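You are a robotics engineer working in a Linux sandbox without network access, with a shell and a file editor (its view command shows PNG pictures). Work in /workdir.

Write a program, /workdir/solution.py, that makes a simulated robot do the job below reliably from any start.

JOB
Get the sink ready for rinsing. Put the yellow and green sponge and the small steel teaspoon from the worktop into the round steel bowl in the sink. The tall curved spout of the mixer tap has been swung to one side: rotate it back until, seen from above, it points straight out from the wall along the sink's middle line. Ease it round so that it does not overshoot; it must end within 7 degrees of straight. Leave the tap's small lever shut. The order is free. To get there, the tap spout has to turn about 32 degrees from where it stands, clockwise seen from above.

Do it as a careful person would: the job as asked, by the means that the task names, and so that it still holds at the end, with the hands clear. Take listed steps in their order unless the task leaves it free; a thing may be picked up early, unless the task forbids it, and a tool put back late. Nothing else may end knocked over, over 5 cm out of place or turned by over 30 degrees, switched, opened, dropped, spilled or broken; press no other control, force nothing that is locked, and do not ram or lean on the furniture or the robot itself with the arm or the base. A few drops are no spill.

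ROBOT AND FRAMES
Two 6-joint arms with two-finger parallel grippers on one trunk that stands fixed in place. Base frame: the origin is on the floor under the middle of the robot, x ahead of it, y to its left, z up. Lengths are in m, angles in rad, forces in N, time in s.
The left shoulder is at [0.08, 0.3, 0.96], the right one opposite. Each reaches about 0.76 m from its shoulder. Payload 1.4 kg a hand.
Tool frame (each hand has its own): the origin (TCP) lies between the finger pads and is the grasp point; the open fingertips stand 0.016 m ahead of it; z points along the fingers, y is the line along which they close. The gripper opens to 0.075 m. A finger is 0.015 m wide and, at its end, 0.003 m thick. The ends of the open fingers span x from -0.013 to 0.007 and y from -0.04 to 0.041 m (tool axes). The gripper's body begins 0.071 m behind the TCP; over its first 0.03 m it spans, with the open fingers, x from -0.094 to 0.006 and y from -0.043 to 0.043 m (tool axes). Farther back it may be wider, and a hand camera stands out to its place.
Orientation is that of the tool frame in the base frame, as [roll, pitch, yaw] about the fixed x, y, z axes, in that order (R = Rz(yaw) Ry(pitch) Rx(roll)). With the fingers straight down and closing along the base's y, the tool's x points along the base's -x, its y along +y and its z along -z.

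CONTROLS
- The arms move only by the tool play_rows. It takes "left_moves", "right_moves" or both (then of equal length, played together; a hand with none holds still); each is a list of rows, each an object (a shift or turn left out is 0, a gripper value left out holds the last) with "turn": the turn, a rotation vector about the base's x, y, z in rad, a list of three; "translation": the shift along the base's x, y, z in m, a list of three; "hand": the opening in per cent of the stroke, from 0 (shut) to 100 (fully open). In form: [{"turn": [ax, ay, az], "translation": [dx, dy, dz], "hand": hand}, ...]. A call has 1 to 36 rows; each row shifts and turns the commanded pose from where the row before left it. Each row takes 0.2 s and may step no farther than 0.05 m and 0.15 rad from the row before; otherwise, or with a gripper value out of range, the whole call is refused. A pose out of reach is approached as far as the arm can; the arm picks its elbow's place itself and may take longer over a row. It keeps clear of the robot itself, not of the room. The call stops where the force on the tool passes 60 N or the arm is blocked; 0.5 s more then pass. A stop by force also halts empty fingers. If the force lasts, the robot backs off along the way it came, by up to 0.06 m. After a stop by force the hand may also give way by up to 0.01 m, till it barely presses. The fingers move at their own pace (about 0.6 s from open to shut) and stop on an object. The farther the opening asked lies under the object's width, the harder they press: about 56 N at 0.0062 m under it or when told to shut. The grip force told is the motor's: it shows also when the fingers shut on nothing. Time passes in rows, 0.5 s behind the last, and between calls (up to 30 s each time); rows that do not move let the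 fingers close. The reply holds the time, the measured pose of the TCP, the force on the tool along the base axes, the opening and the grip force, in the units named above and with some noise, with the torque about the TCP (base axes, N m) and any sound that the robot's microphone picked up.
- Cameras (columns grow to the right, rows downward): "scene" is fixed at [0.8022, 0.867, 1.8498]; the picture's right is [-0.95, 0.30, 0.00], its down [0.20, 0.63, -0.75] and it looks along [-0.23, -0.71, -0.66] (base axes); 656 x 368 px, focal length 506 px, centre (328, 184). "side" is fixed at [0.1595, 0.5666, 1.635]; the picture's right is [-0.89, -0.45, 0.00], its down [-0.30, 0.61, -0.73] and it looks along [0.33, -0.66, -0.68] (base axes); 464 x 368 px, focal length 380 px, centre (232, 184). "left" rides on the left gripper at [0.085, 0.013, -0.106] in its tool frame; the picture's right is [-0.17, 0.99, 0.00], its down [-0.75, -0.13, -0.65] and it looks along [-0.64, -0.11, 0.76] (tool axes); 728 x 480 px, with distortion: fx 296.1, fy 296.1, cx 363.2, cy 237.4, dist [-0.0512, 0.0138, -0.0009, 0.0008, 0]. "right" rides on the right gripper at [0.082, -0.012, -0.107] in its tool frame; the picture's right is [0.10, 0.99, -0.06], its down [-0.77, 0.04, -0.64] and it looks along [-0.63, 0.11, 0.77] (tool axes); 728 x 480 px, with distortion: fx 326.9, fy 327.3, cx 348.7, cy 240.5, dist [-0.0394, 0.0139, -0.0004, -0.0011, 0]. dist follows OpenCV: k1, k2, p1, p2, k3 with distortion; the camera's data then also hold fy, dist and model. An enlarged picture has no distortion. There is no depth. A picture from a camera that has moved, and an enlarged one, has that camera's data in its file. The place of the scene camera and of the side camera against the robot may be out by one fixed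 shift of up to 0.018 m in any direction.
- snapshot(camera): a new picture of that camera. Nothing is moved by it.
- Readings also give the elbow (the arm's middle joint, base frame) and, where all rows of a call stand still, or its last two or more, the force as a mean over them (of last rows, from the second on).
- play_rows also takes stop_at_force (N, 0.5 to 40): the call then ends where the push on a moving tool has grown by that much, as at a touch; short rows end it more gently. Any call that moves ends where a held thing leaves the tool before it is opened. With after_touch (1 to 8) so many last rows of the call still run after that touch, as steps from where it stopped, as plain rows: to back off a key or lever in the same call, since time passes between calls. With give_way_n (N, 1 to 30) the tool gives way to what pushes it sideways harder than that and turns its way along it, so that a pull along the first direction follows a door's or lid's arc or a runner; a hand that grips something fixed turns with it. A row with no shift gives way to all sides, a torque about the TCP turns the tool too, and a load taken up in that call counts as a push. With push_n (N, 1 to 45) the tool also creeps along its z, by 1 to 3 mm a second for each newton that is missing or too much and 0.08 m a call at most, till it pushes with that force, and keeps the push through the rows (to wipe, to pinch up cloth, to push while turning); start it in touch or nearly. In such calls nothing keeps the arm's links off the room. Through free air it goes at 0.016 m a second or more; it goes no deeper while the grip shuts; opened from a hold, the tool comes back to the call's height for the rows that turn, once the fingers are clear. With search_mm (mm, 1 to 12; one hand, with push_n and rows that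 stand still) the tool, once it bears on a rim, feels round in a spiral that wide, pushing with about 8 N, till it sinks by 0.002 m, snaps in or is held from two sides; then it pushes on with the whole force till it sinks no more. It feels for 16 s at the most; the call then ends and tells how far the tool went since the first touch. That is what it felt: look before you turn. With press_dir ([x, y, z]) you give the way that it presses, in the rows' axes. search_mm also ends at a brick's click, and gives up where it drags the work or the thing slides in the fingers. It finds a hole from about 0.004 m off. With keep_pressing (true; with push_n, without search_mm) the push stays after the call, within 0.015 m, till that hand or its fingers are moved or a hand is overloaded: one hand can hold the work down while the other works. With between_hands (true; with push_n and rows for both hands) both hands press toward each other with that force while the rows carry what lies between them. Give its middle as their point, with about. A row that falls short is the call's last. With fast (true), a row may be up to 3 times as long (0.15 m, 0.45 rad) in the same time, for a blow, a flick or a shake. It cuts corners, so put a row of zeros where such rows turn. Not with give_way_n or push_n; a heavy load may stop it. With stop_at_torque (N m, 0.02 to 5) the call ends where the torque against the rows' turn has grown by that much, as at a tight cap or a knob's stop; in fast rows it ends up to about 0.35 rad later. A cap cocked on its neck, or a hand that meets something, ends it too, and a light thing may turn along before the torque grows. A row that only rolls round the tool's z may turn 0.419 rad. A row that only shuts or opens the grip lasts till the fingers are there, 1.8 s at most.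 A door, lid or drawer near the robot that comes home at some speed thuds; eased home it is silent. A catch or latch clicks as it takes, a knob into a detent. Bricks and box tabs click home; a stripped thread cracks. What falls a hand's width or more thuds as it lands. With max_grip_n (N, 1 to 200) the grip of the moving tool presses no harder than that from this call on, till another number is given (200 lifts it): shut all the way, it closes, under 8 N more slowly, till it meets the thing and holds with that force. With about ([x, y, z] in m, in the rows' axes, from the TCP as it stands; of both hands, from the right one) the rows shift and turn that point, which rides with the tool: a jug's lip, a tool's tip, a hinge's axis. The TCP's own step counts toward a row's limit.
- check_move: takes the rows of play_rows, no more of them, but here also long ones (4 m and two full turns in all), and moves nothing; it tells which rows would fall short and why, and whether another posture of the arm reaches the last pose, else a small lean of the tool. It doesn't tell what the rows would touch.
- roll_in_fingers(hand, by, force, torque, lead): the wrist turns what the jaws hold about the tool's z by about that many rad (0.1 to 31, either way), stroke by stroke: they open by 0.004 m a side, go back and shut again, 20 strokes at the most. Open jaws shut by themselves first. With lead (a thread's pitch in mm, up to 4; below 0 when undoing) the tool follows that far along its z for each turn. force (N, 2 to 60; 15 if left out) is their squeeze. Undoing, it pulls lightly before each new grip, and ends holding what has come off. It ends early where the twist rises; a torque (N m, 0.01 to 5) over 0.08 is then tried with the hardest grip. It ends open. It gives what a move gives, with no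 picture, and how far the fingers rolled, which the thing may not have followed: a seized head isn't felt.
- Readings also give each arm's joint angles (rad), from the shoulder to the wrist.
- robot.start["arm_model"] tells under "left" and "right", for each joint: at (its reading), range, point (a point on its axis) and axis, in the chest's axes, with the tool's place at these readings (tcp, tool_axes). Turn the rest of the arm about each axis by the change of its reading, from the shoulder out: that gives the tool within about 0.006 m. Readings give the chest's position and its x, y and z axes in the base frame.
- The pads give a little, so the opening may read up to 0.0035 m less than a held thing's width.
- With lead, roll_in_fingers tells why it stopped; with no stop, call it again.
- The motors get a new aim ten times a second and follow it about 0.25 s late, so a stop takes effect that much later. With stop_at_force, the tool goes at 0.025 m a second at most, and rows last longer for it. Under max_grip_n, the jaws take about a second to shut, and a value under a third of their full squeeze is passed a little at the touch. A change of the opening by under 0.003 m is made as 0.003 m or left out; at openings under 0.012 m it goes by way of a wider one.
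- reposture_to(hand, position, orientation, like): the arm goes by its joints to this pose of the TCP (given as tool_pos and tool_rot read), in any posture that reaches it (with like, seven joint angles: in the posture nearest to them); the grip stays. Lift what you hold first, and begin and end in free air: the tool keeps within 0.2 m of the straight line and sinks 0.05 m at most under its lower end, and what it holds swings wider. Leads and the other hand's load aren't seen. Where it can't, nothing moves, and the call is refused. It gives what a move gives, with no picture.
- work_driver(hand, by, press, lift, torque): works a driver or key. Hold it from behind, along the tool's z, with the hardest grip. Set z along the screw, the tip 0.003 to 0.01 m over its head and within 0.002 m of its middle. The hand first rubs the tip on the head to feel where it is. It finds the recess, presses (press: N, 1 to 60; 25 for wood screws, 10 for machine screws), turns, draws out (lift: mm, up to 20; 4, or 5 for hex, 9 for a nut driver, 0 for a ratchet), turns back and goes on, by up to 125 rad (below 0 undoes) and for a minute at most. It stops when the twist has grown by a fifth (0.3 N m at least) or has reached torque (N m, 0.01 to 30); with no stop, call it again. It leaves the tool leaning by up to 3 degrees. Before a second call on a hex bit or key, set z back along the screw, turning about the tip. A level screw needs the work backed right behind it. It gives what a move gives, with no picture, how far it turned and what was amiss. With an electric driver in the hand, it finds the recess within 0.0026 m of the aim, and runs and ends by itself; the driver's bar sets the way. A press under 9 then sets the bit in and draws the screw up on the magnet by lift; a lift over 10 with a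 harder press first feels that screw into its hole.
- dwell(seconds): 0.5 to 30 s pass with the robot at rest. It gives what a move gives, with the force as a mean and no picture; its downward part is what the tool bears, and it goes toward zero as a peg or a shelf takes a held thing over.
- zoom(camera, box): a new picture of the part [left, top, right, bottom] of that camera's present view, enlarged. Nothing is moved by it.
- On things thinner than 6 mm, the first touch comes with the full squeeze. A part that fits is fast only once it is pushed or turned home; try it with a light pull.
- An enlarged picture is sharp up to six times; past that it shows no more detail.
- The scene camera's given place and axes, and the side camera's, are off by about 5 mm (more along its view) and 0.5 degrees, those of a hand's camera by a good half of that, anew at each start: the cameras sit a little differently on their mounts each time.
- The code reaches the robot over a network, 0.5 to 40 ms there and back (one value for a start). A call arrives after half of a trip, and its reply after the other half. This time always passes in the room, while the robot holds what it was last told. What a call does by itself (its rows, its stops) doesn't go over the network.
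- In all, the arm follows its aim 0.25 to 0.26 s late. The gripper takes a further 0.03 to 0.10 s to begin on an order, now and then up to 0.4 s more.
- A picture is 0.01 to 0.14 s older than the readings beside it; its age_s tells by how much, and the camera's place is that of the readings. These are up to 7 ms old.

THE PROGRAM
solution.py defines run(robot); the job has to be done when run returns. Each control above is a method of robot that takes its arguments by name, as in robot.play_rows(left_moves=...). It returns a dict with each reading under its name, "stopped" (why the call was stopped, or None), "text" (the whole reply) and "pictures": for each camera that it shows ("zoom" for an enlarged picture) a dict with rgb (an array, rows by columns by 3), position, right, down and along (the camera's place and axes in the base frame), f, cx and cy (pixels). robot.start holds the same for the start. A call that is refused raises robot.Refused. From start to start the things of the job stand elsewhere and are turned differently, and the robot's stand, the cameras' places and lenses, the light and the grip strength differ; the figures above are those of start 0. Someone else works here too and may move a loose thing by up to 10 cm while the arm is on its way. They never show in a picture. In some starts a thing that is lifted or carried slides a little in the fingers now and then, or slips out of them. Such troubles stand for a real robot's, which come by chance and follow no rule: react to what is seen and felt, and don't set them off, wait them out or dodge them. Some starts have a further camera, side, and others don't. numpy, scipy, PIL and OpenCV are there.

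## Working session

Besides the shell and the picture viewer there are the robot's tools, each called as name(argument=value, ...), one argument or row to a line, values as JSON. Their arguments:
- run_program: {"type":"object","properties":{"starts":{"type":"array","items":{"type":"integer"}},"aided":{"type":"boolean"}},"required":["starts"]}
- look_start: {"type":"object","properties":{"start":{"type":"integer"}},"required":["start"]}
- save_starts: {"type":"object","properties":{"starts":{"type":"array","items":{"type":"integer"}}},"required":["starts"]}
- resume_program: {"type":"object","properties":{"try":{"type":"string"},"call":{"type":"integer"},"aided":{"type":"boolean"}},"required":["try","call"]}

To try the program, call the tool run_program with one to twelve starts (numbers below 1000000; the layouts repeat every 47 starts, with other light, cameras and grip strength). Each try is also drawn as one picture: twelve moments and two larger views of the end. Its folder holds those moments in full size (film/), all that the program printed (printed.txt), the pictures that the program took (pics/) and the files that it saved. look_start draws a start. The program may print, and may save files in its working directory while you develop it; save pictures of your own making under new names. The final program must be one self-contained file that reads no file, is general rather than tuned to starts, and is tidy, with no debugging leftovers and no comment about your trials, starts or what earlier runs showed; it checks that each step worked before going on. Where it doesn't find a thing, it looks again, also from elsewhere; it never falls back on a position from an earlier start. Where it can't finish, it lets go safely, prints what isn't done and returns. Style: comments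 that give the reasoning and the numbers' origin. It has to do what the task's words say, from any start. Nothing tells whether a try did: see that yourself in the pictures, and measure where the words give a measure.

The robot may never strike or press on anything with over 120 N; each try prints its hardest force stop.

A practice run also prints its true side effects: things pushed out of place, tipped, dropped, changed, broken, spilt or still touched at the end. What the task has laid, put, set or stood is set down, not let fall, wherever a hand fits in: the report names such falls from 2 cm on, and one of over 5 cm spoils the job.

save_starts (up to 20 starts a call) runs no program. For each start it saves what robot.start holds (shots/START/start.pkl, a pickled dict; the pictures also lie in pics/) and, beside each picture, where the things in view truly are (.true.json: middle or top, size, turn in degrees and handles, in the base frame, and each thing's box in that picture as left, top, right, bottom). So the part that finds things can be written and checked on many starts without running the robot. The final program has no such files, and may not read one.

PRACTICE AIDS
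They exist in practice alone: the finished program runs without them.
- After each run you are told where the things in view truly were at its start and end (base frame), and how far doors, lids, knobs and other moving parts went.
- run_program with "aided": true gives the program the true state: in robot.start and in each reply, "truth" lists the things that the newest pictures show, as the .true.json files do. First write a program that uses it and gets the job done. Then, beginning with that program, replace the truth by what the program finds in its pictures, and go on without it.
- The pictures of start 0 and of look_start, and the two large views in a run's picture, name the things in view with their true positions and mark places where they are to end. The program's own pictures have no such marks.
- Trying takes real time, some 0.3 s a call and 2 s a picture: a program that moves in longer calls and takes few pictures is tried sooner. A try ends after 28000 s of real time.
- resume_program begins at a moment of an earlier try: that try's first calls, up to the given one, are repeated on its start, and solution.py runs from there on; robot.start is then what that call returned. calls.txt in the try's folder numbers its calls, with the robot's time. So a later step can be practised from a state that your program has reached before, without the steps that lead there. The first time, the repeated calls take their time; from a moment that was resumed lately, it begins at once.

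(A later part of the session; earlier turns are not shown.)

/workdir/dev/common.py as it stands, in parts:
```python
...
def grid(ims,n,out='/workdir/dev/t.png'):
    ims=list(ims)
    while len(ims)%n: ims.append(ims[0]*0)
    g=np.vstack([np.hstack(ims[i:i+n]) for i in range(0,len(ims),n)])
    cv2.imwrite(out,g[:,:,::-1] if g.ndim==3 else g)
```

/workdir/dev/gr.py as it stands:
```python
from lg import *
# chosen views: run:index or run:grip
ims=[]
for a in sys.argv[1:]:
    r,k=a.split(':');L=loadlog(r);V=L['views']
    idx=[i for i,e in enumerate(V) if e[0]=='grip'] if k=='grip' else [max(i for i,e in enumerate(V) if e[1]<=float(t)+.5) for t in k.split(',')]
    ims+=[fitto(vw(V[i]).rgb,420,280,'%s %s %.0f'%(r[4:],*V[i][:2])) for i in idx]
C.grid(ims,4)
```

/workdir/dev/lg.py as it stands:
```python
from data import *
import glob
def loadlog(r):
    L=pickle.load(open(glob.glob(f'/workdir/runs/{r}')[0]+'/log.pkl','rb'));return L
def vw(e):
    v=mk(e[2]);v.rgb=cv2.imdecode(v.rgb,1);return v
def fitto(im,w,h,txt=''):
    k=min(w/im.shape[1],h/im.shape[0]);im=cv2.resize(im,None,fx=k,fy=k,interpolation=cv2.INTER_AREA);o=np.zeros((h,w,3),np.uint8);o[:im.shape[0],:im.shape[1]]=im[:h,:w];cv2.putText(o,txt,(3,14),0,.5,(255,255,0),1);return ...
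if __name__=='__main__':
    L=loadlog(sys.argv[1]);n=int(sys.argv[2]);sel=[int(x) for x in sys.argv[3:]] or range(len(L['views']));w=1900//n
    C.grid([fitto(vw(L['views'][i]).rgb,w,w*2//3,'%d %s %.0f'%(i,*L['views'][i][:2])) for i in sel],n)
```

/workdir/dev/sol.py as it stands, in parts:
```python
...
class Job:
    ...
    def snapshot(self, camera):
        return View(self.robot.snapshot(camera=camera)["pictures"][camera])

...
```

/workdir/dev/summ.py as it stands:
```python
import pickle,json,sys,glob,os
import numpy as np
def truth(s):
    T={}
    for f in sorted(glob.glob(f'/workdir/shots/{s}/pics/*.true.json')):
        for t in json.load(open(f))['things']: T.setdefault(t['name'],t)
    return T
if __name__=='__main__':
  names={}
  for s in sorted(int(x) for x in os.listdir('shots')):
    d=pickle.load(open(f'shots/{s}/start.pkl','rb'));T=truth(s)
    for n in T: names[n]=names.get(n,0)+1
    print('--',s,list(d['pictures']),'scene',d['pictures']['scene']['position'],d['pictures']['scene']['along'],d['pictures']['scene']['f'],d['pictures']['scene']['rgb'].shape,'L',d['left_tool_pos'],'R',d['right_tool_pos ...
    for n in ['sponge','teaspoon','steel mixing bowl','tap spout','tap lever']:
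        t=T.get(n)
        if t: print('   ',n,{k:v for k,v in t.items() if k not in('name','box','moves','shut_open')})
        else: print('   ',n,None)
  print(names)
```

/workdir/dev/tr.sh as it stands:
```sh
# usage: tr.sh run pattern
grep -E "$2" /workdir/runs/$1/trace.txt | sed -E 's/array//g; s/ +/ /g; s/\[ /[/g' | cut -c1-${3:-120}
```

```bash
cd /workdir && for s in 60 10 9 3 12; do echo "== $s"; bash dev/tr.sh 016_start$s "choose|TROUBLE [^t]|TROUBLE the [lr]|stay|fingers \w+ 0|release|real" 110; done
```

```text
== 60
 99 choose sponge right relay 2.3 along -4 pitch 43 lean -1
 153 fingers right 0 8 miss [0.6 -0.1 -1.8] 0.4 F [-1.4 0. 0.4] w 51.7 4.8
 200 choose sponge left direct 2.2 along 19 pitch 26 lean -6
 256 fingers left 0 8 miss [2.6 -1.4 -3.2] 0.3 F [-3.6 5.1 -0.3] w 49.2 5.5
 259 release 1.7 fall 14 [-12.6 -19.4] [24. 1.8 -66.8]
 306 choose teaspoon right direct 3.6 along -11 pitch 32 lean -15
 374 fingers right 0 30 miss [-1.1 0.1 -0.3] 0.3 F [-3.2 -0.5 1.1] w 5.5 31.9
 377 release 3.4 fall 14 [-21.2 -22.6] [57.3 18.6 -17.7]
 391 release 7.5 fall 28 [-45.6 -5.5] [57.3 40.3 -22.3]
 397 release 35.7 fall 35 [-44.1 -50. ] [57.3 51.6 -113.2]
 397 TROUBLE the right hand cannot get into the bowl
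 447 choose teaspoon right direct 3.9 along -3 pitch 25 lean -14
 508 fingers right 0 30 miss [-0.5 -0. 0.1] 0.3 F [-3.2 0.1 -0.2] w 5.1 31.7
 512 release 3.6 fall 18 [-8.7 -29.9] [57.3 -3.2 -7.5]
 523 release 9.8 fall 35 [-22.6 -39.3] [57.3 -1. -0.2]
 599 fingers left 0 8 miss [0.9 0.1 -0.9] 0.3 F [-5.5 2.6 0. ] w 22.6 10.6
 641 real 1863s
== 10
 112 choose sponge left direct 1.6 along -9 pitch 11 lean -12
 159 fingers left 0 8 miss [-0.3 -1. -4. ] 0.7 F [-3.2 0.6 0.1] w 48.6 5.8
 164 release 0.7 fall 10 [3.5 -15.5] [14.9 -1.7 -97.2]
 209 choose teaspoon left direct 0.7 along 8 pitch -10 lean -24
 299 fingers left 0 30 miss [2.1 -0.6 3.3] 0.5 F [-7.8 1.9 0.1] w 4.8 30.5
 302 release 0.0 fall -1 [2.3 -17.6] [22.4 -3.6 -79.3]
 310 TROUBLE the left arm was stopped: stopped in row 12 (left hand): the held thing left the tool; the comman
 973 fingers left 0 8 miss [2. 0.5 -0.7] 0.5 F [-3. 0.6 -0.4] w 22.8 5.7
1023 real 2605s
== 9
 106 choose sponge left direct 1.7 along 21 pitch 40 lean 6
 149 fingers left 0 8 miss [2.3 -3.2 1. ] 0.8 F [2.7 -3.9 2.3] w 46.3 5.3
 153 release 1.1 fall 12 [-20.1 9.4] [20.9 -2.1 20.7]
 207 choose teaspoon left direct 0.0 along -16 pitch 42 lean -5
 243 TROUBLE the teaspoon does not stay where it was seen
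 264 choose teaspoon left direct 0.0 along -7 pitch 40 lean -1
 320 fingers left 0 30 miss [2.1 -1.5 4.8] 0.7 F [-3.3 5.2 1.1] w 5.2 31.8
 323 TROUBLE the left arm was stopped: stopped in row 13 (left hand): the held thing left the tool; the comman
 352 choose teaspoon left direct 0.0 along -9 pitch 35 lean 0
 428 fingers left 0 30 miss [0.8 -2. 4.7] 0.6 F [-0.5 1. 1.6] w 5.5 33.5
 432 release 0.0 fall -1 [-15.3 5.8] [27.2 -0. 21.7]
 516 fingers left 0 8 miss [0.4 0.9 -2.4] 0.4 F [-0.9 0.6 0.4] w 22.3 6.6
 564 real 1627s
== 3
 99 choose sponge left direct 2.9 along 21 pitch 47 lean -11
 144 fingers left 0 8 miss [1.5 -0.9 5.1] 0.6 F [0.3 -3.3 2.2] w 44.7 5.2
 148 release 1.8 fall 15 [-10. -21.7] [16.5 17.9 -72.5]
 190 choose teaspoon right relay 0.7 along 7 pitch 41 lean 5
 222 TROUBLE the right hand does not see the teaspoon where it was
 258 choose teaspoon right relay 0.7 along -6 pitch 42 lean 8
 342 fingers right 0 30 miss [0.5 -1.2 3. ] 0.8 F [-4. -0.7 0.6] w 5.6 29.3
 388 choose teaspoon left direct 0.5 along 12 pitch 39 lean -10
 450 fingers left 0 30 miss [0.6 -2.1 3.9] 0.7 F [-3.3 3. -0.8] w 5.7 29.7
 453 release 0.0 fall 2 [-9. -29.7] [21.1 25.9 -79.3]
 532 fingers left 0 8 miss [1.1 0.4 2. ] 0.1 F [-2.9 1. -0.2] w 23.5 6.7
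 544 TROUBLE something holds the left hand back
 590 fingers left 0 8 miss [1.3 -0.5 -0.7] 0.3 F [-6.3 2. -0.8] w 23.5 10.7
 638 real 1786s
== 12
 114 choose sponge left direct 2.7 along 24 pitch 46 lean 8
 160 fingers left 0 8 miss [1.4 -2.6 0.6] 0.3 F [-2. 1.2 -0.4] w 50.4 4.9
 164 release 1.7 fall 15 [-22. 6.2] [22.3 -4.2 30.4]
 207 choose teaspoon left direct 0.1 along 6 pitch 38 lean -9
 256 TROUBLE the left hand does not see the teaspoon where it was
 372 choose teaspoon left direct 0.6 along 11 pitch 42 lean -20
 423 TROUBLE the left hand does not see the teaspoon where it was
 487 choose teaspoon left direct 0.6 along 10 pitch 42 lean -20
 545 fingers left 0 30 miss [2.8 -1.8 2.8] 1.1 F [-1.7 0.2 -0.3] w 5.2 31.2
 549 release 0.0 fall 1 [-24.4 12.5] [29.7 -19. 37.8]
 637 fingers left 0 8 miss [0.7 0.3 -0.4] 0.2 F [-4.4 0.6 -0.6] w 23.2 10.8
 686 real 1825s
```

```bash
cd /workdir && grep -A14 -E "fingers left 0 8" runs/016_start2/trace.txt | sed -E 's/ +/ /g; s/\[ /[/g' | cut -c1-170; echo; grep -A7 "fingers left 0 30" runs/016_start10/trace.txt | sed -E 's/ +/ /g; s/\[ /[/g' | cut -c1-170; grep -E " (29[89]|30[0-9]|31[0-1])\.[0-9] s" runs/016_start10/calls.txt; echo; sed -n '/ 377 release/,$p' runs/016_start60/trace.txt | grep -E "bowl|release|fingers right 26|bed" | sed -E 's/ +/ /g; s/\[ /[/g' | cut -c1-100; grep "cal " runs/016_start60/trace.txt | sed -n '4p;8p;$p'
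```

```text
 142 fingers left 0 8 miss [1.4 -1.3 -0.5] 0.4 F [2.9 -1.4 2. ] w 46.1 5.5
 146 follow left 0.04 miss [0.8 -3.4 -5.9] 0.4 F [4.4 -4.9 2.1] w 42.8
 146 release 1.4 fall 13 [-19. 15.1] [17.7 -10.2 37.2]
 146 detour left 1.4 vs 1.1
 157 follow left 0.1 miss [0.1 0.3 6.1] 0.8 F [-5.5 1.1 -1.4] w 42.8
 157 bowl [-252.7 -35.7 -170.5] 0.016
 160 follow left 0.1 miss [-0. 1.2 6.5] 0.7 F [-2.4 0.3 -0.3] w 42.8
 162 steer left [0. 0. 0.] miss [-0.4 1.3 6.8] 0.5 F [-8. 1.7 -0.6] w 42.8
 164 steer left [0.4 -1.3 -6.8] miss [0.7 -0.6 1.3] 0.5 F [-3.2 0.6 0.8] w 42.8
 166 steer left [-0.3 -0.7 -8.1] miss [-0.7 0.3 -1.5] 0.5 F [-6.7 0.8 0.1] w 42.8
 168 steer left [0.4 -1. -6.6] miss [1. -0.3 2.6] 0.2 F [-5. 1. 0.1] w 42.8
 170 steer left [-0.7 -0.8 -9.2] miss [-2.2 0.1 -3.2] 0.5 F [-8.5 0.6 0.5] w 42.8
 172 steer left [1.5 -0.9 -6. ] miss [4. -0.4 3.5] 0.7 F [-8.3 2.9 1.4] w 42.8
 174 fingers left 75 200 miss [3.2 0.3 0.2] 0.5 F [4.9 -0.4 0. ] w 75.0 0.1
 177 follow left 0.1 miss [-1.8 -1.8 -9.6] 1.2 F [3.1 -1. -1.4] w 75.0

 299 fingers left 0 30 miss [2.1 -0.6 3.3] 0.5 F [-7.8 1.9 0.1] w 4.8 30.5
 302 follow left 0.04 miss [0.1 -0.7 -13.4] 1.1 F [1.1 -1.1 -3. ] w 2.1
 302 release 0.0 fall -1 [2.3 -17.6] [22.4 -3.6 -79.3]
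 302 detour left 1.2 vs 0.7
 310 !! ["left joints allow a turn about the tool's z of: [1.047, -0.349]", 'stopped in row 12 (left hand): the held thing left the tool; the commanded pose is now the me
 310 TROUBLE the left arm was stopped: stopped in row 12 (left hand): the held thing left the tool; the commanded pose is now the measured one
 312 fingers left 26 200 miss [0. -0.3 0. ] 0.1 F [0.1 -0.7 -0.2] w 26.1 0.2
 319 bowl [-240. -26. -167.5]
120 298.6 s play_rows
121 302.1 s play_rows
122 302.4 s snapshot
123 310.2 s play_rows

 377 release 3.4 fall 14 [-21.2 -22.6] [57.3 18.6 -17.7]
 391 bowl [-227.2 0.3 -161.5] 0.016
 391 release 7.5 fall 28 [-45.6 -5.5] [57.3 40.3 -22.3]
 397 bowl [-175.5 46.8 -175.5] 0.016
 397 release 35.7 fall 35 [-44.1 -50. ] [57.3 51.6 -113.2]
 397 TROUBLE the right hand cannot get into the bowl
 426 fingers right 26 200 miss [2.7 -1.2 2.5] 0.8 F [-4.1 -0.2 0.7] w 25.5 0.0
 430 fingers right 26 200 miss [0.3 1.8 -5.5] 0.4 F [2.1 0.7 -0.7] w 25.5 0.0
 435 bowl [-231. -12.5 -167.5]
 435 bed [-11.4 -16.6 40. ] [5027, 2150]
 498 fingers right 26 200 miss [2.6 -0.1 -0.2] 0.3 F [-0.5 -0.1 1.6] w 25.5 0.1
 512 release 3.6 fall 18 [-8.7 -29.9] [57.3 -3.2 -7.5]
 523 bowl [-222.7 1. -161.5] 0.016
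 523 release 9.8 fall 35 [-22.6 -39.3] [57.3 -1. -0.2]
 528 bowl [-222. -0.5 -161.5] 0.016
 547 fingers right 26 200 miss [1.4 1.6 2.4] 0.6 F [-7.2 -4.6 0.7] w 26.2 0.0
 557 bowl [-231. -12.5 -167.5]
 557 bed [-5.9 2.4 40. ] [4517, 2852]
  50   cal right 4 1.6 [-5.3  2.8  0.2 -5.5 -3.8] [-0.8 -0.   0.3  1.1  2.2  2.2]
  89   cal left 4 2.6 [-17.2  22.    4.4  17.2  -1. ] [ 1.6  0.6  0.4  5.3 -0.5  2.8]
 491   cal right 14 1.1 [-18.4  25.5   5.7  21.2  -3.1] [ 0.7 -0.2 -0.3  1.7  2.1  2.3]
```

View /workdir/runs/016_start2/film.png

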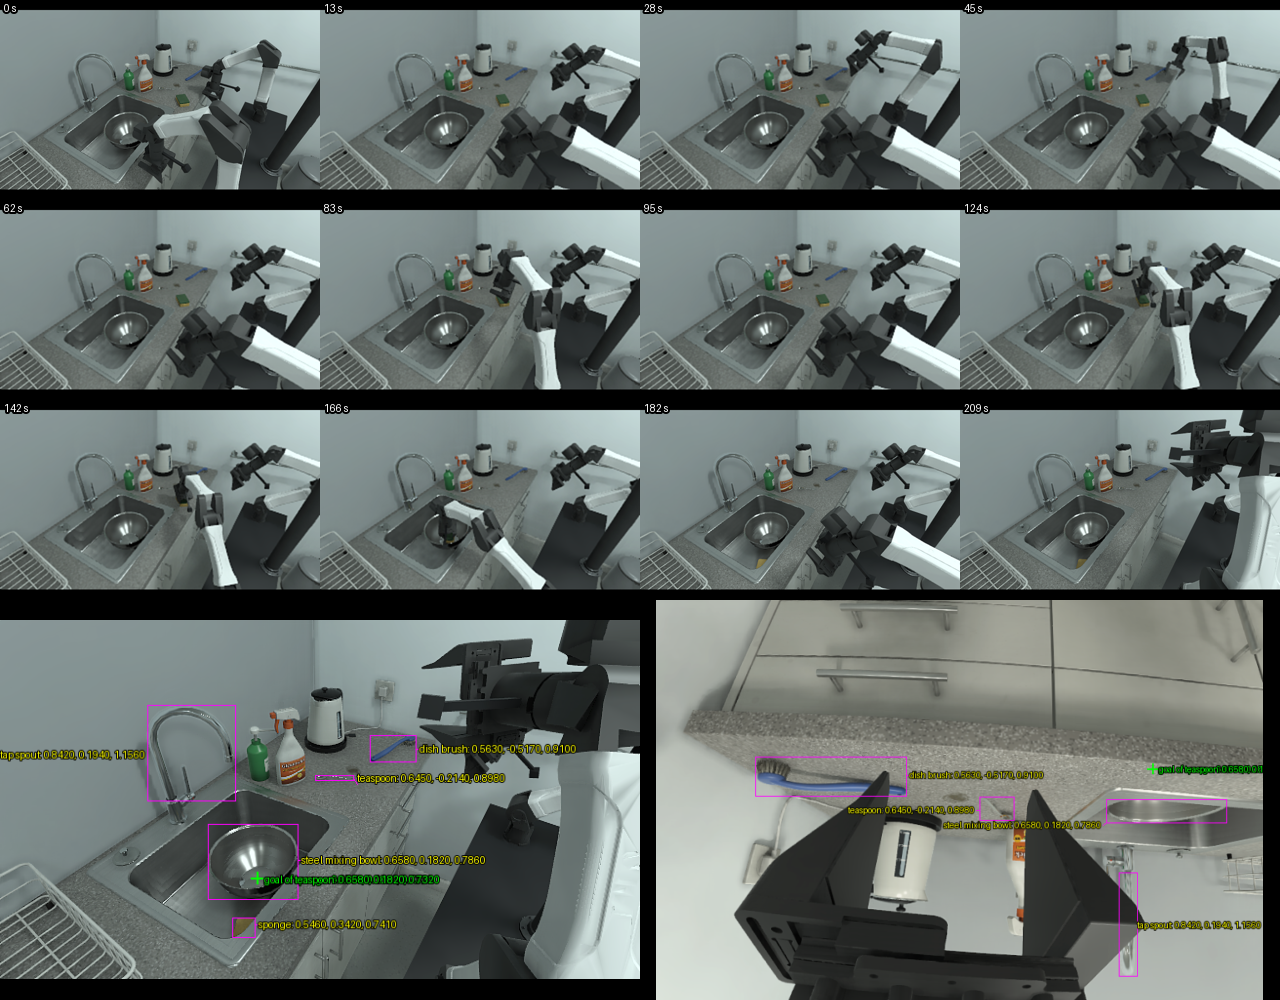

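```bash
cd /workdir/dev && sed -n '/ 177  *follow/,+3p' ../runs/016_start2/trace.txt | cut -c1-220; grep -E " (14[0-9]|15[0-9]|16[0-9]|17[0-9])\.[0-9] s snap" ../runs/016_start2/calls.txt; ls ../runs/016_start2/pics | grep -E "left.png" | tr '\n' ' '
```

```text
 177    follow left 0.1 miss [-1.8 -1.8 -9.6] 1.2 F [ 3.1 -1.  -1.4] w 75.0
 182 !! ["left joints allow a turn about the tool's z of: [2.443, -2.443]", 'heard: thud']
 182 bowl [-252.   -35.  -167.5]
 182 bed False [0, 0]
70 145.7 s snapshot
72 156.6 s snapshot
74 159.9 s snapshot
81 171.9 s snapshot
000_left.png 047_left.png 050_left.png 053_left.png 056_left.png 072_left.png 075_left.png 085_left.png 088_left.png 090_left.png 098_left.png 124_left.png 
```

```bash
cd /workdir/dev && python - <<'E'
from lg import *
ims=[fitto(cv2.imread(f'/workdir/runs/016_start2/pics/{n}_left.png')[...,::-1].copy(),420,280,'2 '+n) for n in ('075','085','090','098')]
for r,ts in (('016_start10',(292,302)),('016_start60',(512,530))):
    V=loadlog(r)['views']
    for t in ts:
        i=max(i for i,e in enumerate(V) if e[1]<=t+.6); ims.append(fitto(vw(V[i]).rgb,420,280,'%s %s %.0f'%(r[4:],*V[i][:2])))
C.grid(ims,4)
E
```

```text
(no output)
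```

View /workdir/dev/t.png

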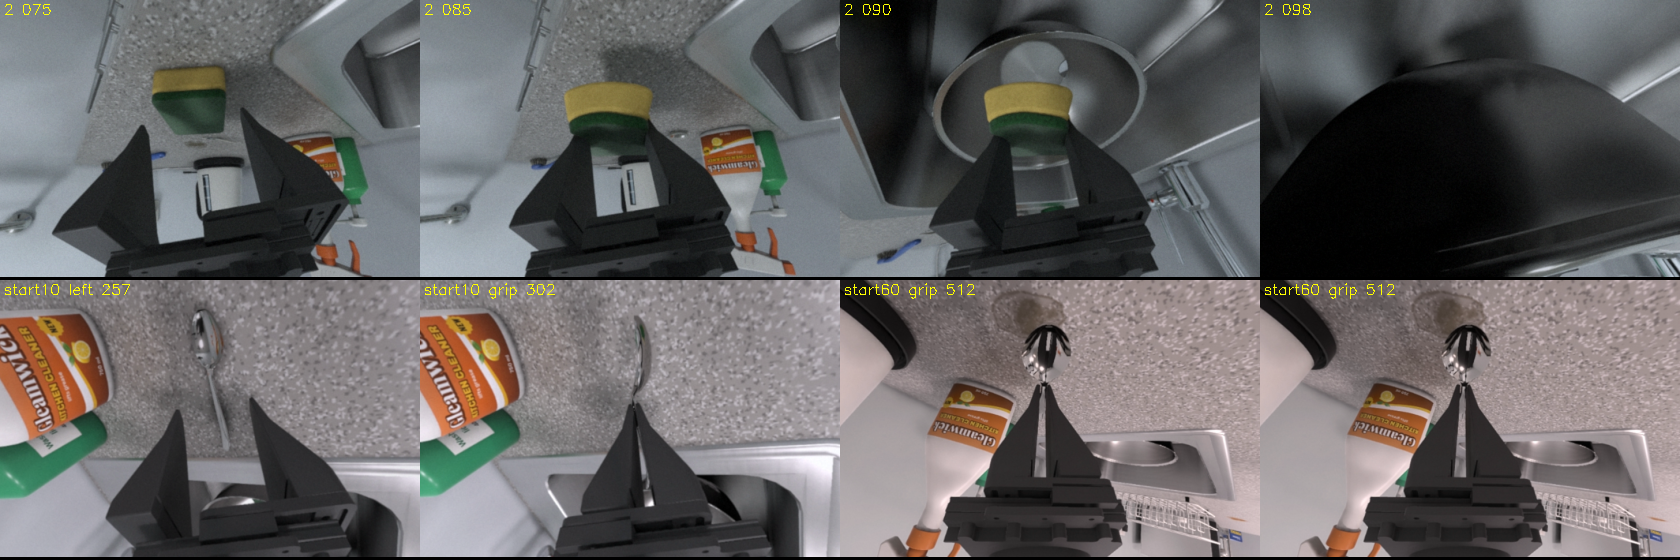

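```bash
cd /workdir && sed -n '81,85p' runs/016_start2/calls.txt; cat > solution.py <<'E'
from PIL import Image
import numpy as np
def run(robot):
    a=robot.snapshot(camera="left")["pictures"]["left"]["rgb"]
    b=robot.zoom(camera="scene",box=[170,160,350,310])["pictures"]["zoom"]["rgb"]
    ims=[np.array(Image.fromarray(np.asarray(x,np.uint8)).resize((int(400*x.shape[1]/x.shape[0]),400))) for x in (a,b)]
    Image.fromarray(np.hstack(ims)).save("both.png")
E
```

```text
81 171.9 s snapshot
82 173.8 s play_rows
83 176.6 s play_rows
84 182.5 s play_rows
85 182.5 s snapshot
```

resume_program(
  try="016_start2",
  call=83,
)

```text
start 2: the program ran to its end; ended at 177 s after 2 calls; force stops 0; side effects: sponge is still touched; picture: runs/017_start2/film.png
truly, at the start (base frame, m): sponge middle [0.483, -0.146, 0.907]; steel mixing bowl middle [0.658, 0.182, 0.786], turned 179.0 degrees; teaspoon middle [0.645, -0.214, 0.898], turned 38.0 degrees; tap spout middle [0.842, 0.194, 1.156], turned to 32.0 degrees (shut 0.0, open 60.0); dish brush middle [0.563, -0.517, 0.91], turned -106.0 degrees; top drawer middle [0.668, -0.407, 0.763], slid to 0.0 (shut 0.0, open 0.463)
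truly, at the end (base frame, m): sponge middle [0.598, 0.229, 0.848]; steel mixing bowl middle [0.658, 0.182, 0.786], turned 179.0 degrees; teaspoon middle [0.645, -0.214, 0.898], turned 38.0 degrees; tap spout middle [0.842, 0.194, 1.156], turned to 32.0 degrees (shut 0.0, open 60.0); tap lever middle [0.908, 0.182, 0.961], turned to 0.0 degrees (shut 0.0, open 40.0); plug middle [0.884, 0.414, 0.906], turned -81.0 degrees; spray bottle middle [0.76, -0.117, 1.022], turned -111.0 degrees; washing-up liquid middle [0.869, -0.077, 0.962], turned -51.0 degrees; dish brush middle [0.563, -0.517, 0.91], turned -106.0 degrees; spray bottle trigger middle [0.773, -0.083, 1.11], turned to -0.0 degrees (shut 0.0, open 20.0)
truly, parts that move: tap spout turns from 0 (shut) to 60 (open) degrees: 32 at the start, 32 to 32 on the way, 32 at the end; top drawer slides from 0 (shut) to 463 (open) mm: 0 at the start, 0 to 0 on the way, 0 at the end; kettle switch turns from 0 (shut) to 14 (open) degrees: 0 at the start, 0 to 0 on the way, 0 at the end; spray bottle trigger turns from 0 (shut) to 20 (open) degrees: -0 at the start, -0 to -0 on the way, -0 at the end; washing-up liquid pump slides from 0 (shut) to 13 (open) mm: -0 at the start, -0 to -0 on the way, -0 at the end; kettle lid turns from 0 (shut) to 82 (open) degrees: -0 at the start, -0 to -0 on the way, -0 at the end; second drawer slides from 0 (shut) to 463 (open) mm: 0 at the start, 0 to 0 on the way, 0 at the end; tap lever turns from 0 (shut) to 40 (open) degrees: 0 at the start, 0 to 0 on the way, 0 at the end
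```

View /workdir/runs/017_start2/both.png

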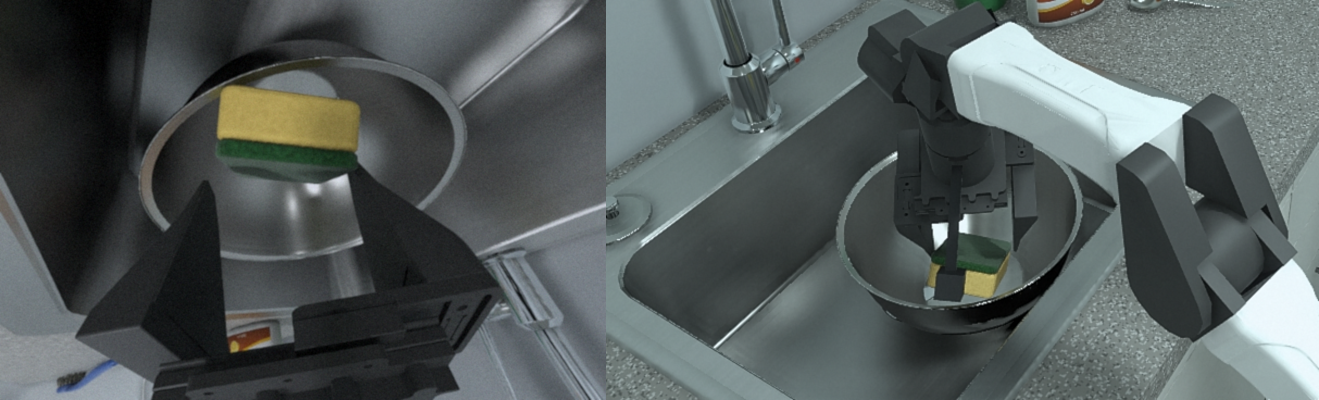

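```bash
cd /workdir && cat > solution.py <<'E'
import numpy as np
def run(robot):
    r=robot.start
    def show(t,r): print(t,r['clock'],r['left_tool_pos'],r['left_width'],r['left_grasp_force'],r.get('stopped'))
    show('start',r)
    if r['left_width']>0.05:
        def sp():
            return [t['centre'] for t in robot.snapshot(camera='left')['truth'] if t['name']=='sponge']
        for i in range(4):
            r=robot.dwell(seconds=2); print(r['clock'],sp())
    else:
        for i in range(3):
            r=robot.play_rows(left_moves=[{"translation":[0.004*(-1)**i,0,0]}]*10); show('move',r)
E
```

```text
(no output)
```

resume_program(
  try="016_start2",
  call=83,
  aided=true,
)

```text
start 2: the program ran to its end; ended at 187 s after 8 calls; force stops 0; side effects: sponge is still touched; picture: runs/018_start2/film.png
truly, at the start (base frame, m): sponge middle [0.483, -0.146, 0.907]; steel mixing bowl middle [0.658, 0.182, 0.786], turned 179.0 degrees; teaspoon middle [0.645, -0.214, 0.898], turned 38.0 degrees; tap spout middle [0.842, 0.194, 1.156], turned to 32.0 degrees (shut 0.0, open 60.0); dish brush middle [0.563, -0.517, 0.91], turned -106.0 degrees; top drawer middle [0.668, -0.407, 0.763], slid to 0.0 (shut 0.0, open 0.463)
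truly, at the end (base frame, m): sponge middle [0.598, 0.229, 0.848]; steel mixing bowl middle [0.658, 0.182, 0.786], turned 179.0 degrees; teaspoon middle [0.645, -0.214, 0.898], turned 38.0 degrees; tap spout middle [0.842, 0.194, 1.156], turned to 32.0 degrees (shut 0.0, open 60.0); tap lever middle [0.908, 0.182, 0.961], turned to 0.0 degrees (shut 0.0, open 40.0); plug middle [0.884, 0.414, 0.906], turned -81.0 degrees; spray bottle middle [0.76, -0.117, 1.022], turned -111.0 degrees; washing-up liquid middle [0.869, -0.077, 0.962], turned -51.0 degrees; dish brush middle [0.563, -0.517, 0.91], turned -106.0 degrees; spray bottle trigger middle [0.773, -0.083, 1.11], turned to -0.0 degrees (shut 0.0, open 20.0)
truly, parts that move: tap spout turns from 0 (shut) to 60 (open) degrees: 32 at the start, 32 to 32 on the way, 32 at the end; top drawer slides from 0 (shut) to 463 (open) mm: 0 at the start, 0 to 0 on the way, 0 at the end; tap lever turns from 0 (shut) to 40 (open) degrees: 0 at the start, 0 to 0 on the way, 0 at the end; spray bottle trigger turns from 0 (shut) to 20 (open) degrees: -0 at the start, -0 to -0 on the way, -0 at the end
start 176.6 [0.5911, 0.2304, 0.8884] 0.075 0.0 None
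179.1 [[0.598, 0.229, 0.848]]
181.6 [[0.598, 0.229, 0.848]]
184.1 [[0.598, 0.229, 0.848]]
186.7 [[0.598, 0.229, 0.848]]
```

resume_program(
  try="016_start10",
  call=121,
  aided=true,
)

```text
start 10: the program ran to its end; ended at 309 s after 3 calls; force stops 0; side effects: teaspoon is still touched; picture: runs/019_start10/film.png
truly, at the start (base frame, m): sponge middle [0.455, 0.035, 0.95]; steel mixing bowl middle [0.622, 0.437, 0.823], turned -89.0 degrees; teaspoon middle [0.618, 0.104, 0.94], turned -94.0 degrees; tap spout middle [0.804, 0.442, 1.211], turned to 32.0 degrees (shut 0.0, open 60.0); dish brush middle [0.44, -0.218, 0.955], turned -78.0 degrees; top drawer middle [0.63, -0.19, 0.799], slid to 0.0 (shut 0.0, open 0.485); spray bottle middle [0.776, 0.054, 1.071], turned -105.0 degrees; washing-up liquid middle [0.858, 0.147, 1.008], turned -33.0 degrees; tap lever middle [0.873, 0.431, 1.006], turned to 0.0 degrees (shut 0.0, open 40.0); kettle switch middle [0.698, -0.266, 0.972], turned to 0.0 degrees (shut 0.0, open 14.0); kettle base cord middle [0.717, -0.413, 0.966]; second drawer middle [0.63, -0.19, 0.653], slid to 0.0 (shut 0.0, open 0.485)
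truly, at the end (base frame, m): sponge middle [0.622, 0.423, 0.786]; steel mixing bowl middle [0.622, 0.437, 0.823], turned -89.0 degrees; teaspoon middle [0.603, 0.119, 1.004], turned -103.0 degrees; tap spout middle [0.804, 0.442, 1.211], turned to 32.0 degrees (shut 0.0, open 60.0); spray bottle middle [0.776, 0.054, 1.071], turned -105.0 degrees; dish brush middle [0.44, -0.218, 0.955], turned -78.0 degrees; spray bottle trigger middle [0.786, 0.091, 1.163], turned to -0.0 degrees (shut 0.0, open 20.0); washing-up liquid middle [0.858, 0.147, 1.008], turned -33.0 degrees; washing-up liquid pump middle [0.851, 0.136, 1.116], slid to -0.0 (shut 0.0, open 0.013); kettle base middle [0.79, -0.199, 0.945], turned -84.0 degrees; top drawer middle [0.63, -0.19, 0.799], slid to 0.0 (shut 0.0, open 0.485); kettle middle [0.793, -0.231, 1.049], turned -84.0 degrees; kettle lid middle [0.791, -0.202, 1.152], turned to -0.0 degrees (shut 0.0, open 82.0); kettle switch middle [0.698, -0.266, 0.972], turned to 0.0 degrees (shut 0.0, open 14.0); tap lever middle [0.873, 0.431, 1.006], turned to 0.0 degrees (shut 0.0, open 40.0)
truly, parts that move: tap spout turns from 0 (shut) to 60 (open) degrees: 32 at the start, 32 to 32 on the way, 32 at the end; top drawer slides from 0 (shut) to 485 (open) mm: 0 at the start, 0 to 0 on the way, 0 at the end; tap lever turns from 0 (shut) to 40 (open) degrees: 0 at the start, 0 to 0 on the way, 0 at the end; kettle switch turns from 0 (shut) to 14 (open) degrees: 0 at the start, 0 to 0 on the way, 0 at the end; second drawer slides from 0 (shut) to 485 (open) mm: 0 at the start, 0 to 0 on the way, 0 at the end; spray bottle trigger turns from 0 (shut) to 20 (open) degrees: -0 at the start, -0 to -0 on the way, -0 at the end; washing-up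 liquid pump slides from 0 (shut) to 13 (open) mm: -0 at the start, -0 to -0 on the way, -0 at the end; kettle lid turns from 0 (shut) to 82 (open) degrees: -0 at the start, -0 to -0 on the way, -0 at the end
start 302.1 [0.5798, 0.1097, 1.0091] 0.0021 27.7 None
move 304.3 [0.6026, 0.1106, 1.0238] 0.0021 28.3 None
move 306.8 [0.563, 0.1128, 1.0135] 0.0021 27.9 None
move 309.5 [0.6021, 0.1096, 1.0217] 0.0021 28.0 None
```

```bash
cd /workdir && cat > solution.py <<'E'
import numpy as np
def run(robot):
    r=robot.start
    def show(t,r): print(t,r['clock'],r['left_tool_pos'],r['left_width'],r['left_grasp_force'],(r.get('stopped') or '')[:20])
    def go(v,n): return robot.play_rows(left_moves=[{"translation":(np.array(v)/n).tolist()}]*n+[{}]*2)
    if r['left_width']>0.05:
        def sp():
            print([t['centre'] for t in robot.snapshot(camera='scene')['truth'] if t['name']=='sponge'])
        v=np.array([0.05,-0.035,-0.11])
        show('down',go(v,20)); sp()
        show('shut',robot.play_rows(left_moves=[{"hand":0},{},{},{}],max_grip_n=3))
        show('open',robot.play_rows(left_moves=[{"hand":100},{},{},{}],max_grip_n=200)); sp()
        show('up',go(-v*.4,8)); sp()
    else:
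        r=go([0,0.3,0],20); show('move',r)
E
```

```text
(no output)
```

resume_program(
  try="016_start2",
  call=83,
  aided=true,
)

```text
start 2: the program ran to its end; ended at 190 s after 7 calls; force stops 0; side effects: sponge was let fall 5 cm into its place; picture: runs/020_start2/film.png
truly, at the start (base frame, m): sponge middle [0.483, -0.146, 0.907]; steel mixing bowl middle [0.658, 0.182, 0.786], turned 179.0 degrees; teaspoon middle [0.645, -0.214, 0.898], turned 38.0 degrees; tap spout middle [0.842, 0.194, 1.156], turned to 32.0 degrees (shut 0.0, open 60.0); dish brush middle [0.563, -0.517, 0.91], turned -106.0 degrees; top drawer middle [0.668, -0.407, 0.763], slid to 0.0 (shut 0.0, open 0.463)
truly, at the end (base frame, m): sponge middle [0.636, 0.217, 0.762]; steel mixing bowl middle [0.658, 0.182, 0.786], turned 179.0 degrees; teaspoon middle [0.645, -0.214, 0.898], turned 38.0 degrees; tap spout middle [0.842, 0.194, 1.156], turned to 32.0 degrees (shut 0.0, open 60.0); tap lever middle [0.908, 0.182, 0.961], turned to 0.0 degrees (shut 0.0, open 40.0); plug middle [0.884, 0.414, 0.906], turned -81.0 degrees; spray bottle middle [0.76, -0.117, 1.022], turned -111.0 degrees; washing-up liquid middle [0.869, -0.077, 0.962], turned -51.0 degrees; dish brush middle [0.563, -0.517, 0.91], turned -106.0 degrees; spray bottle trigger middle [0.773, -0.083, 1.11], turned to -0.0 degrees (shut 0.0, open 20.0)
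truly, parts that move: tap spout turns from 0 (shut) to 60 (open) degrees: 32 at the start, 32 to 32 on the way, 32 at the end; top drawer slides from 0 (shut) to 463 (open) mm: 0 at the start, 0 to 0 on the way, 0 at the end; tap lever turns from 0 (shut) to 40 (open) degrees: 0 at the start, 0 to 0 on the way, 0 at the end; spray bottle trigger turns from 0 (shut) to 20 (open) degrees: -0 at the start, -0 to -0 on the way, -0 at the end; washing-up liquid pump slides from 0 (shut) to 13 (open) mm: -0 at the start, -0 to -0 on the way, -0 at the end
down 180.1 [0.6282, 0.2075, 0.8279] 0.075 0.1 
[[0.636, 0.217, 0.762]]
shut 186.0 [0.6249, 0.2086, 0.8166] 0.0 13.2 
open 187.7 [0.629, 0.2066, 0.8308] 0.0746 0.1 
[[0.636, 0.217, 0.762]]
up 190.3 [0.6043, 0.2206, 0.8583] 0.0746 0.1 
[[0.636, 0.217, 0.762]]
```

resume_program(
  try="016_start10",
  call=121,
  aided=true,
)

```text
start 10: the program ran to its end; ended at 305 s after 1 calls; force stops 0; side effects: teaspoon was dropped, not set down; teaspoon was let fall 19 cm into its place; picture: runs/021_start10/film.png
truly, at the start (base frame, m): sponge middle [0.455, 0.035, 0.95]; steel mixing bowl middle [0.622, 0.437, 0.823], turned -89.0 degrees; teaspoon middle [0.618, 0.104, 0.94], turned -94.0 degrees; tap spout middle [0.804, 0.442, 1.211], turned to 32.0 degrees (shut 0.0, open 60.0); dish brush middle [0.44, -0.218, 0.955], turned -78.0 degrees; top drawer middle [0.63, -0.19, 0.799], slid to 0.0 (shut 0.0, open 0.485); spray bottle middle [0.776, 0.054, 1.071], turned -105.0 degrees; washing-up liquid middle [0.858, 0.147, 1.008], turned -33.0 degrees; tap lever middle [0.873, 0.431, 1.006], turned to 0.0 degrees (shut 0.0, open 40.0); kettle switch middle [0.698, -0.266, 0.972],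 turned to 0.0 degrees (shut 0.0, open 14.0); kettle base cord middle [0.717, -0.413, 0.966]; second drawer middle [0.63, -0.19, 0.653], slid to 0.0 (shut 0.0, open 0.485)
truly, at the end (base frame, m): sponge middle [0.622, 0.423, 0.786]; steel mixing bowl middle [0.622, 0.437, 0.823], turned -89.0 degrees; teaspoon middle [0.539, 0.292, 0.769], turned 142.0 degrees; tap spout middle [0.804, 0.442, 1.211], turned to 32.0 degrees (shut 0.0, open 60.0); dish brush middle [0.44, -0.218, 0.955], turned -78.0 degrees; spray bottle middle [0.776, 0.054, 1.071], turned -105.0 degrees; washing-up liquid middle [0.858, 0.147, 1.008], turned -33.0 degrees; spray bottle trigger middle [0.786, 0.091, 1.163], turned to -0.0 degrees (shut 0.0, open 20.0); washing-up liquid pump middle [0.851, 0.136, 1.116], slid to -0.0 (shut 0.0, open 0.013); tap lever middle [0.873, 0.431, 1.006], turned to 0.0 degrees (shut 0.0, open 40.0)
truly, parts that move: tap spout turns from 0 (shut) to 60 (open) degrees: 32 at the start, 32 to 32 on the way, 32 at the end; top drawer slides from 0 (shut) to 485 (open) mm: 0 at the start, 0 to 0 on the way, 0 at the end; tap lever turns from 0 (shut) to 40 (open) degrees: 0 at the start, 0 to 0 on the way, 0 at the end; kettle switch turns from 0 (shut) to 14 (open) degrees: 0 at the start, 0 to 0 on the way, 0 at the end; second drawer slides from 0 (shut) to 485 (open) mm: 0 at the start, 0 to 0 on the way, 0 at the end; spray bottle trigger turns from 0 (shut) to 20 (open) degrees: -0 at the start, -0 to -0 on the way, -0 at the end; washing-up liquid pump slides from 0 (shut) to 13 (open) mm: -0 at the start, -0 to -0 on the way, -0 at the end; kettle lid turns from 0 (shut) to 82 (open) degrees: -0 at the start, -0 to -0 on the way, -0 at the end
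move 304.7 [0.5801, 0.2287, 1.0141] 0.0 46.4 stopped in row 8 (le
```

```bash
cd /workdir/dev && for s in 3 12 18 9; do echo "== $s"; grep -E "find teaspoon|TROUBLE" ../runs/016_start$s/trace.txt | sed -E 's/array//g; s/ +/ /g; s/\[ /[/g; s/find teaspoon//' | awk '$1>180' | cut -c1-80 | uniq | head -$([ $s = 12 ] && echo 26 || echo 6); done; python gr.py 016_start3:222 016_start12:256,423 016_start9:243
```

```text
== 3
 190  (([-318.4, -464.1]), 141) err [2.3 -2.3] [0.91, 0.89, 0.24]
 190  (([-316. , -471.8]), 138) err [4.8 -10. ] [0.92, 0.9, 0.89]
 198  (([-318.5, -466.3]), 140) err [2.3 -4.5] [0.68, 0.25, 0.24]
 222  None [0.45, 0.21, 0.2]
 222 TROUBLE the right hand does not see the teaspoon where it was
 233  (([-319.2, -464.3]), 140) err [1.6 -2.5] [0.9, 0.85, 0.84]
== 12
 207  (([-391.4, -364.1]), 180) err [-1.6 -1.1] [0.82, 0.25, 0.25]
 207  (([-386.7, -367.1]), 179) err [3.1 -4.2] [0.98, 0.96, 0.96]
 220  (([-388.7, -364.1]), -176) err [1.1 -1.2] [0.69, 0.26, 0.23]
 256  None [0.34, 0.33, 0.31]
 256 TROUBLE the left hand does not see the teaspoon where it was
 283  (([-324.9, -405.6]), -179) err [-1.1 -0.2] [0.79, 0.58, 0.29]
 306  (([-324.9, -405.6]), -179) err [-1.1 -0.2] [0.58, 0.29, 0.28]
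 306  (([-322.9, -409.6]), -175) err [0.9 -4.2] [0.63, 0.33, 0.32]
 372  (([-324.9, -405.6]), -179) err [-1.1 -0.2] [0.58, 0.29, 0.28]
 372  (([-322.9, -409.6]), -175) err [0.9 -4.2] [0.63, 0.33, 0.32]
 372  (([-321.5, -406.4]), -176) err [2.4 -1. ] [0.84, 0.81, 0.32]
 411  (([-322.5, -404.4]), 179) err [1.4 1. ] [0.59, 0.29, 0.2]
 423  None [0.39, 0.28, 0.26]
 423 TROUBLE the left hand does not see the teaspoon where it was
 446  (([-325.9, -405.1]), -178) err [-2.1 0.3] [0.8, 0.58, 0.24]
 460  (([-325.9, -405.1]), -178) err [-2.1 0.3] [0.58, 0.24, 0.24]
 460  (([-321.4, -409.1]), -175) err [2.4 -3.7] [0.64, 0.32, 0.29]
 487  (([-325.9, -405.1]), -178) err [-2.1 0.3] [0.58, 0.24, 0.24]
 487  (([-321.4, -409.1]), -175) err [2.4 -3.7] [0.64, 0.32, 0.29]
 487  (([-317.9, -405.1]), -179) err [5.9 0.3] [0.81, 0.81, 0.75]
 518  None [0.47, 0.27, 0.2]
 527  None [0.4, 0.3, 0.27]
 596  None [0.78, 0.66, 0.66]
== 18
 200  (([-285.5, -328.5]), 102) err [1.2 -1.2] [1.04, 1.02, 0.32]
 200  (([-285.8, -328.5]), 99) err [0.9 -1.2] [0.77, 0.76, 0.67]
 241  None [0.46, 0.31, 0.29]
 241 TROUBLE the left hand does not see the teaspoon where it was
 253  (([-285.9, -328.3]), 102) err [0.8 -1. ] [1.03, 0.97, 0.8]
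 262  (([-285.9, -328.3]), 102) err [0.8 -1. ] [1.03, 0.97, 0.3]
== 9
 207  (([-292.2, -330. ]), -42) err [4.1 -4.7] [0.99, 0.96, 0.94]
 207  (([-294.5, -329.8]), -40) err [1.8 -4.5] [1.08, 1.06, 0.69]
 233  (([-294.1, -328.5]), -43) err [2.2 -3.2] [1.15, 1.14, 1.14]
 243  (([-378.6, -377.7]), -41) err [4.2 -4.9] [0.68, 0.65, 0.57]
 243 TROUBLE the teaspoon does not stay where it was seen
 254  (([-381.8, -376.3]), -42) err [0.9 -3.5] [0.94, 0.92, 0.83]
```

View /workdir/dev/t.png

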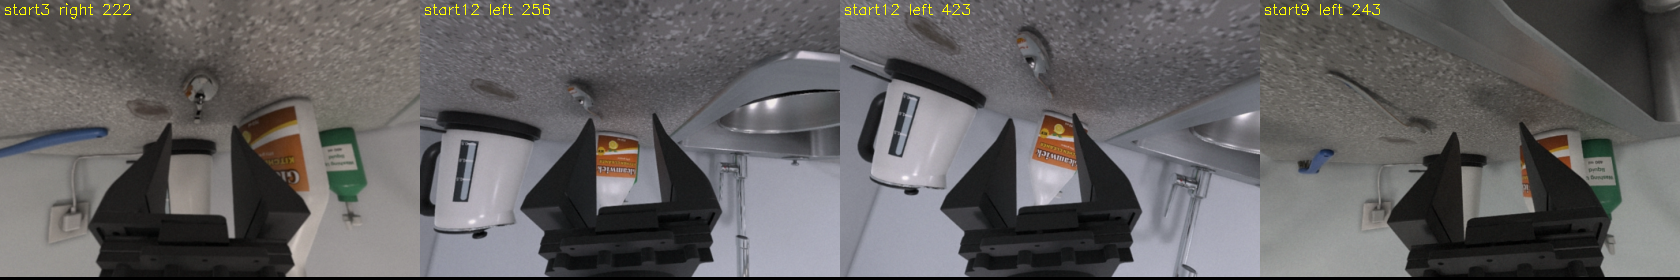

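```bash
cd /workdir/dev && cat data.py fake.py t_plan.py par.sh | cut -c1-240
```

```text
import build,pickle,time,sys
from sol import *
import common as C
np.set_printoptions(precision=1,suppress=True,linewidth=200)
D=pickle.load(open('/workdir/dev/corr2.pkl','rb'))
def get(s):
    d,m,c,K=C.load(s,D);return d,View(m),View(c),Sink(*K[0],K[1],K[2])
def getlog(s): return pickle.load(open(D[s]['dir']+'/log.pkl','rb'))
def dots(im,uv,col=(255,0,0),r=1):
    for u in np.asarray(uv).reshape(-1,2): cv2.circle(im,(int(round(u[0])),int(round(u[1]))),r,col,-1)
def crop(im,uv,size,pad=30):
    uv=uv.reshape(-1,2);c=(uv.min(0)+uv.max(0))/2;w=np.ptp(uv,axis=0).max()+2*pad;k=size/w
    return C.bright(cv2.warpAffine(cv2.GaussianBlur(im,(0,0),max(.3,.4/k)),np.array([[k,0,size/2-k*c[0]],[0,k,size/2-k*c[1]]]),(size,size))),lambda u:(u-c)*k+size/2
def get(s):
    d=D[s];K=C.kframe(d['truth']);v=View.__new__(View);v.__dict__,k=pickle.load(open(f'/workdir/dev/mos{s}.pkl','rb'))
    return d,v,Sink(*k),Sink(*K[0],K[1],K[2])
FIT=pickle.load(open('/workdir/dev/fitted.pkl','rb'))
def getk(s):
    d,v,k,T=get(s);return d,v.posed(*FIT[s]),T
def truthk(d,T):
    t=d['truth'];c=T.from_base(np.array(t['sponge']['corners']));e=[c[1]-c[0],c[2]-c[1]];e=max(e,key=lambda v:length(v[:2]))
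    return dict(spoon=(T.from_base(np.array(t['teaspoon']['centre'])),np.radians(t['teaspoon']['yaw'])-T.numbers[3]),sponge=(T.from_base(np.array(t['sponge']['centre'])),np.arctan2(e[1],e[0])))
def half(v,k):
    w=copy.copy(v);w.rgb=cv2.resize(v.rgb,None,fx=k,fy=k,interpolation=cv2.INTER_AREA);w.focal=v.focal*k;w.centre=(v.centre+.5)*k-.5;return w
def mk(d):
    v=View.__new__(View);v.__dict__=dict(d);return v
from data import *
from summ import truth
class Cal:
    def __init__(s,k): s.sink=k;s.errors={h:np.zeros(12) for h in ROOT}
def setheights(room,H):
    import sol
    g=ndimage.grey_opening;ndimage.grey_opening=lambda *a:H
    room.carve([]);ndimage.grey_opening=g
def setup(s):
    t=truth(s);K=C.kframe(t);T=Sink(*K[0],K[1],K[2]);tr=truthk(dict(truth=t),T)
    room=Room();c=room.cells
    setheights(room,np.where((length(c-[-.147,-.655,0])<.09)|(length(c-[-.03,-.33,0])<.035)|(length((c-[-.15,-.4,0])*[1.8,1,1])<.05),room.TALL,0.))
    b=T.from_base(np.array(t['steel mixing bowl']['centre']));room.bowl=xyz(*b[:2],BASIN_FLOOR);room.spout=np.radians(32)
    things=[Lying('sponge',tr['sponge'][0][:2],tr['sponge'][1],SPONGE_SIZE,1),Lying('teaspoon',tr['spoon'][0][:2],tr['spoon'][1],[.137,.028,.014],1)]
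    return Planner(room,Cal(T)),things
from fake import *
for s in list(range(30))[int(sys.argv[1])::2]:
    P,things=setup(s);o=[];nx=min(ROOT,key=lambda h:length(P.sink.to_base(P.room.bowl)-ROOT[h]));P.room.lying={t.name:t for t in things}
    for th in things:
        pl={h:P.grip_for_bowl(h,th) for h in ROOT};h=min(pl,key=lambda h:pl[h].cost);b=pl[h];d=b.dbg
        x='%s %.1f+%.1f f%.0f'%(h[0],d[0],d[1],d[2]*1e3)
        if b.cost>4:
            pl={h:P.grip_for_relay(h,th,nx) for h in ROOT};h=min(pl,key=lambda h:pl[h].cost);d=pl[h].dbg;x+=' R%s %.1f (%.1f,%.1f)'%(h[0],pl[h].cost,d[0],d[1])
            if pl[h].cost+4<b.cost: b=pl[h]
        o.append(x);del P.room.lying[th.name];P.room.bed=xyz(*b.numbers[-6:-4]*.7,.031)
    pl={h:P.sweep(h,P.room.spout,0.) for h in ROOT};h=min(pl,key=lambda h:pl[h].cost)
    print(s,'%.2f'%length((P.sink.to_base(P.room.bowl)-ROOT[nx])[:2]),*o,'%s %.1f %s'%(h[0],pl[h].cost,np.degrees(pl[h].numbers[:3]).astype(int)),sep=' | ',flush=True)
export OMP_NUM_THREADS=1 OPENBLAS_NUM_THREADS=1; python3 $1 0 > a0.txt 2>&1 & (sleep 2; python3 $1 1 > a1.txt 2>&1); wait; if grep -q Traceback a0.txt; then tail -n 8 a0.txt; else cat a0.txt a1.txt | sort -n -s -k1,1; fi
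```

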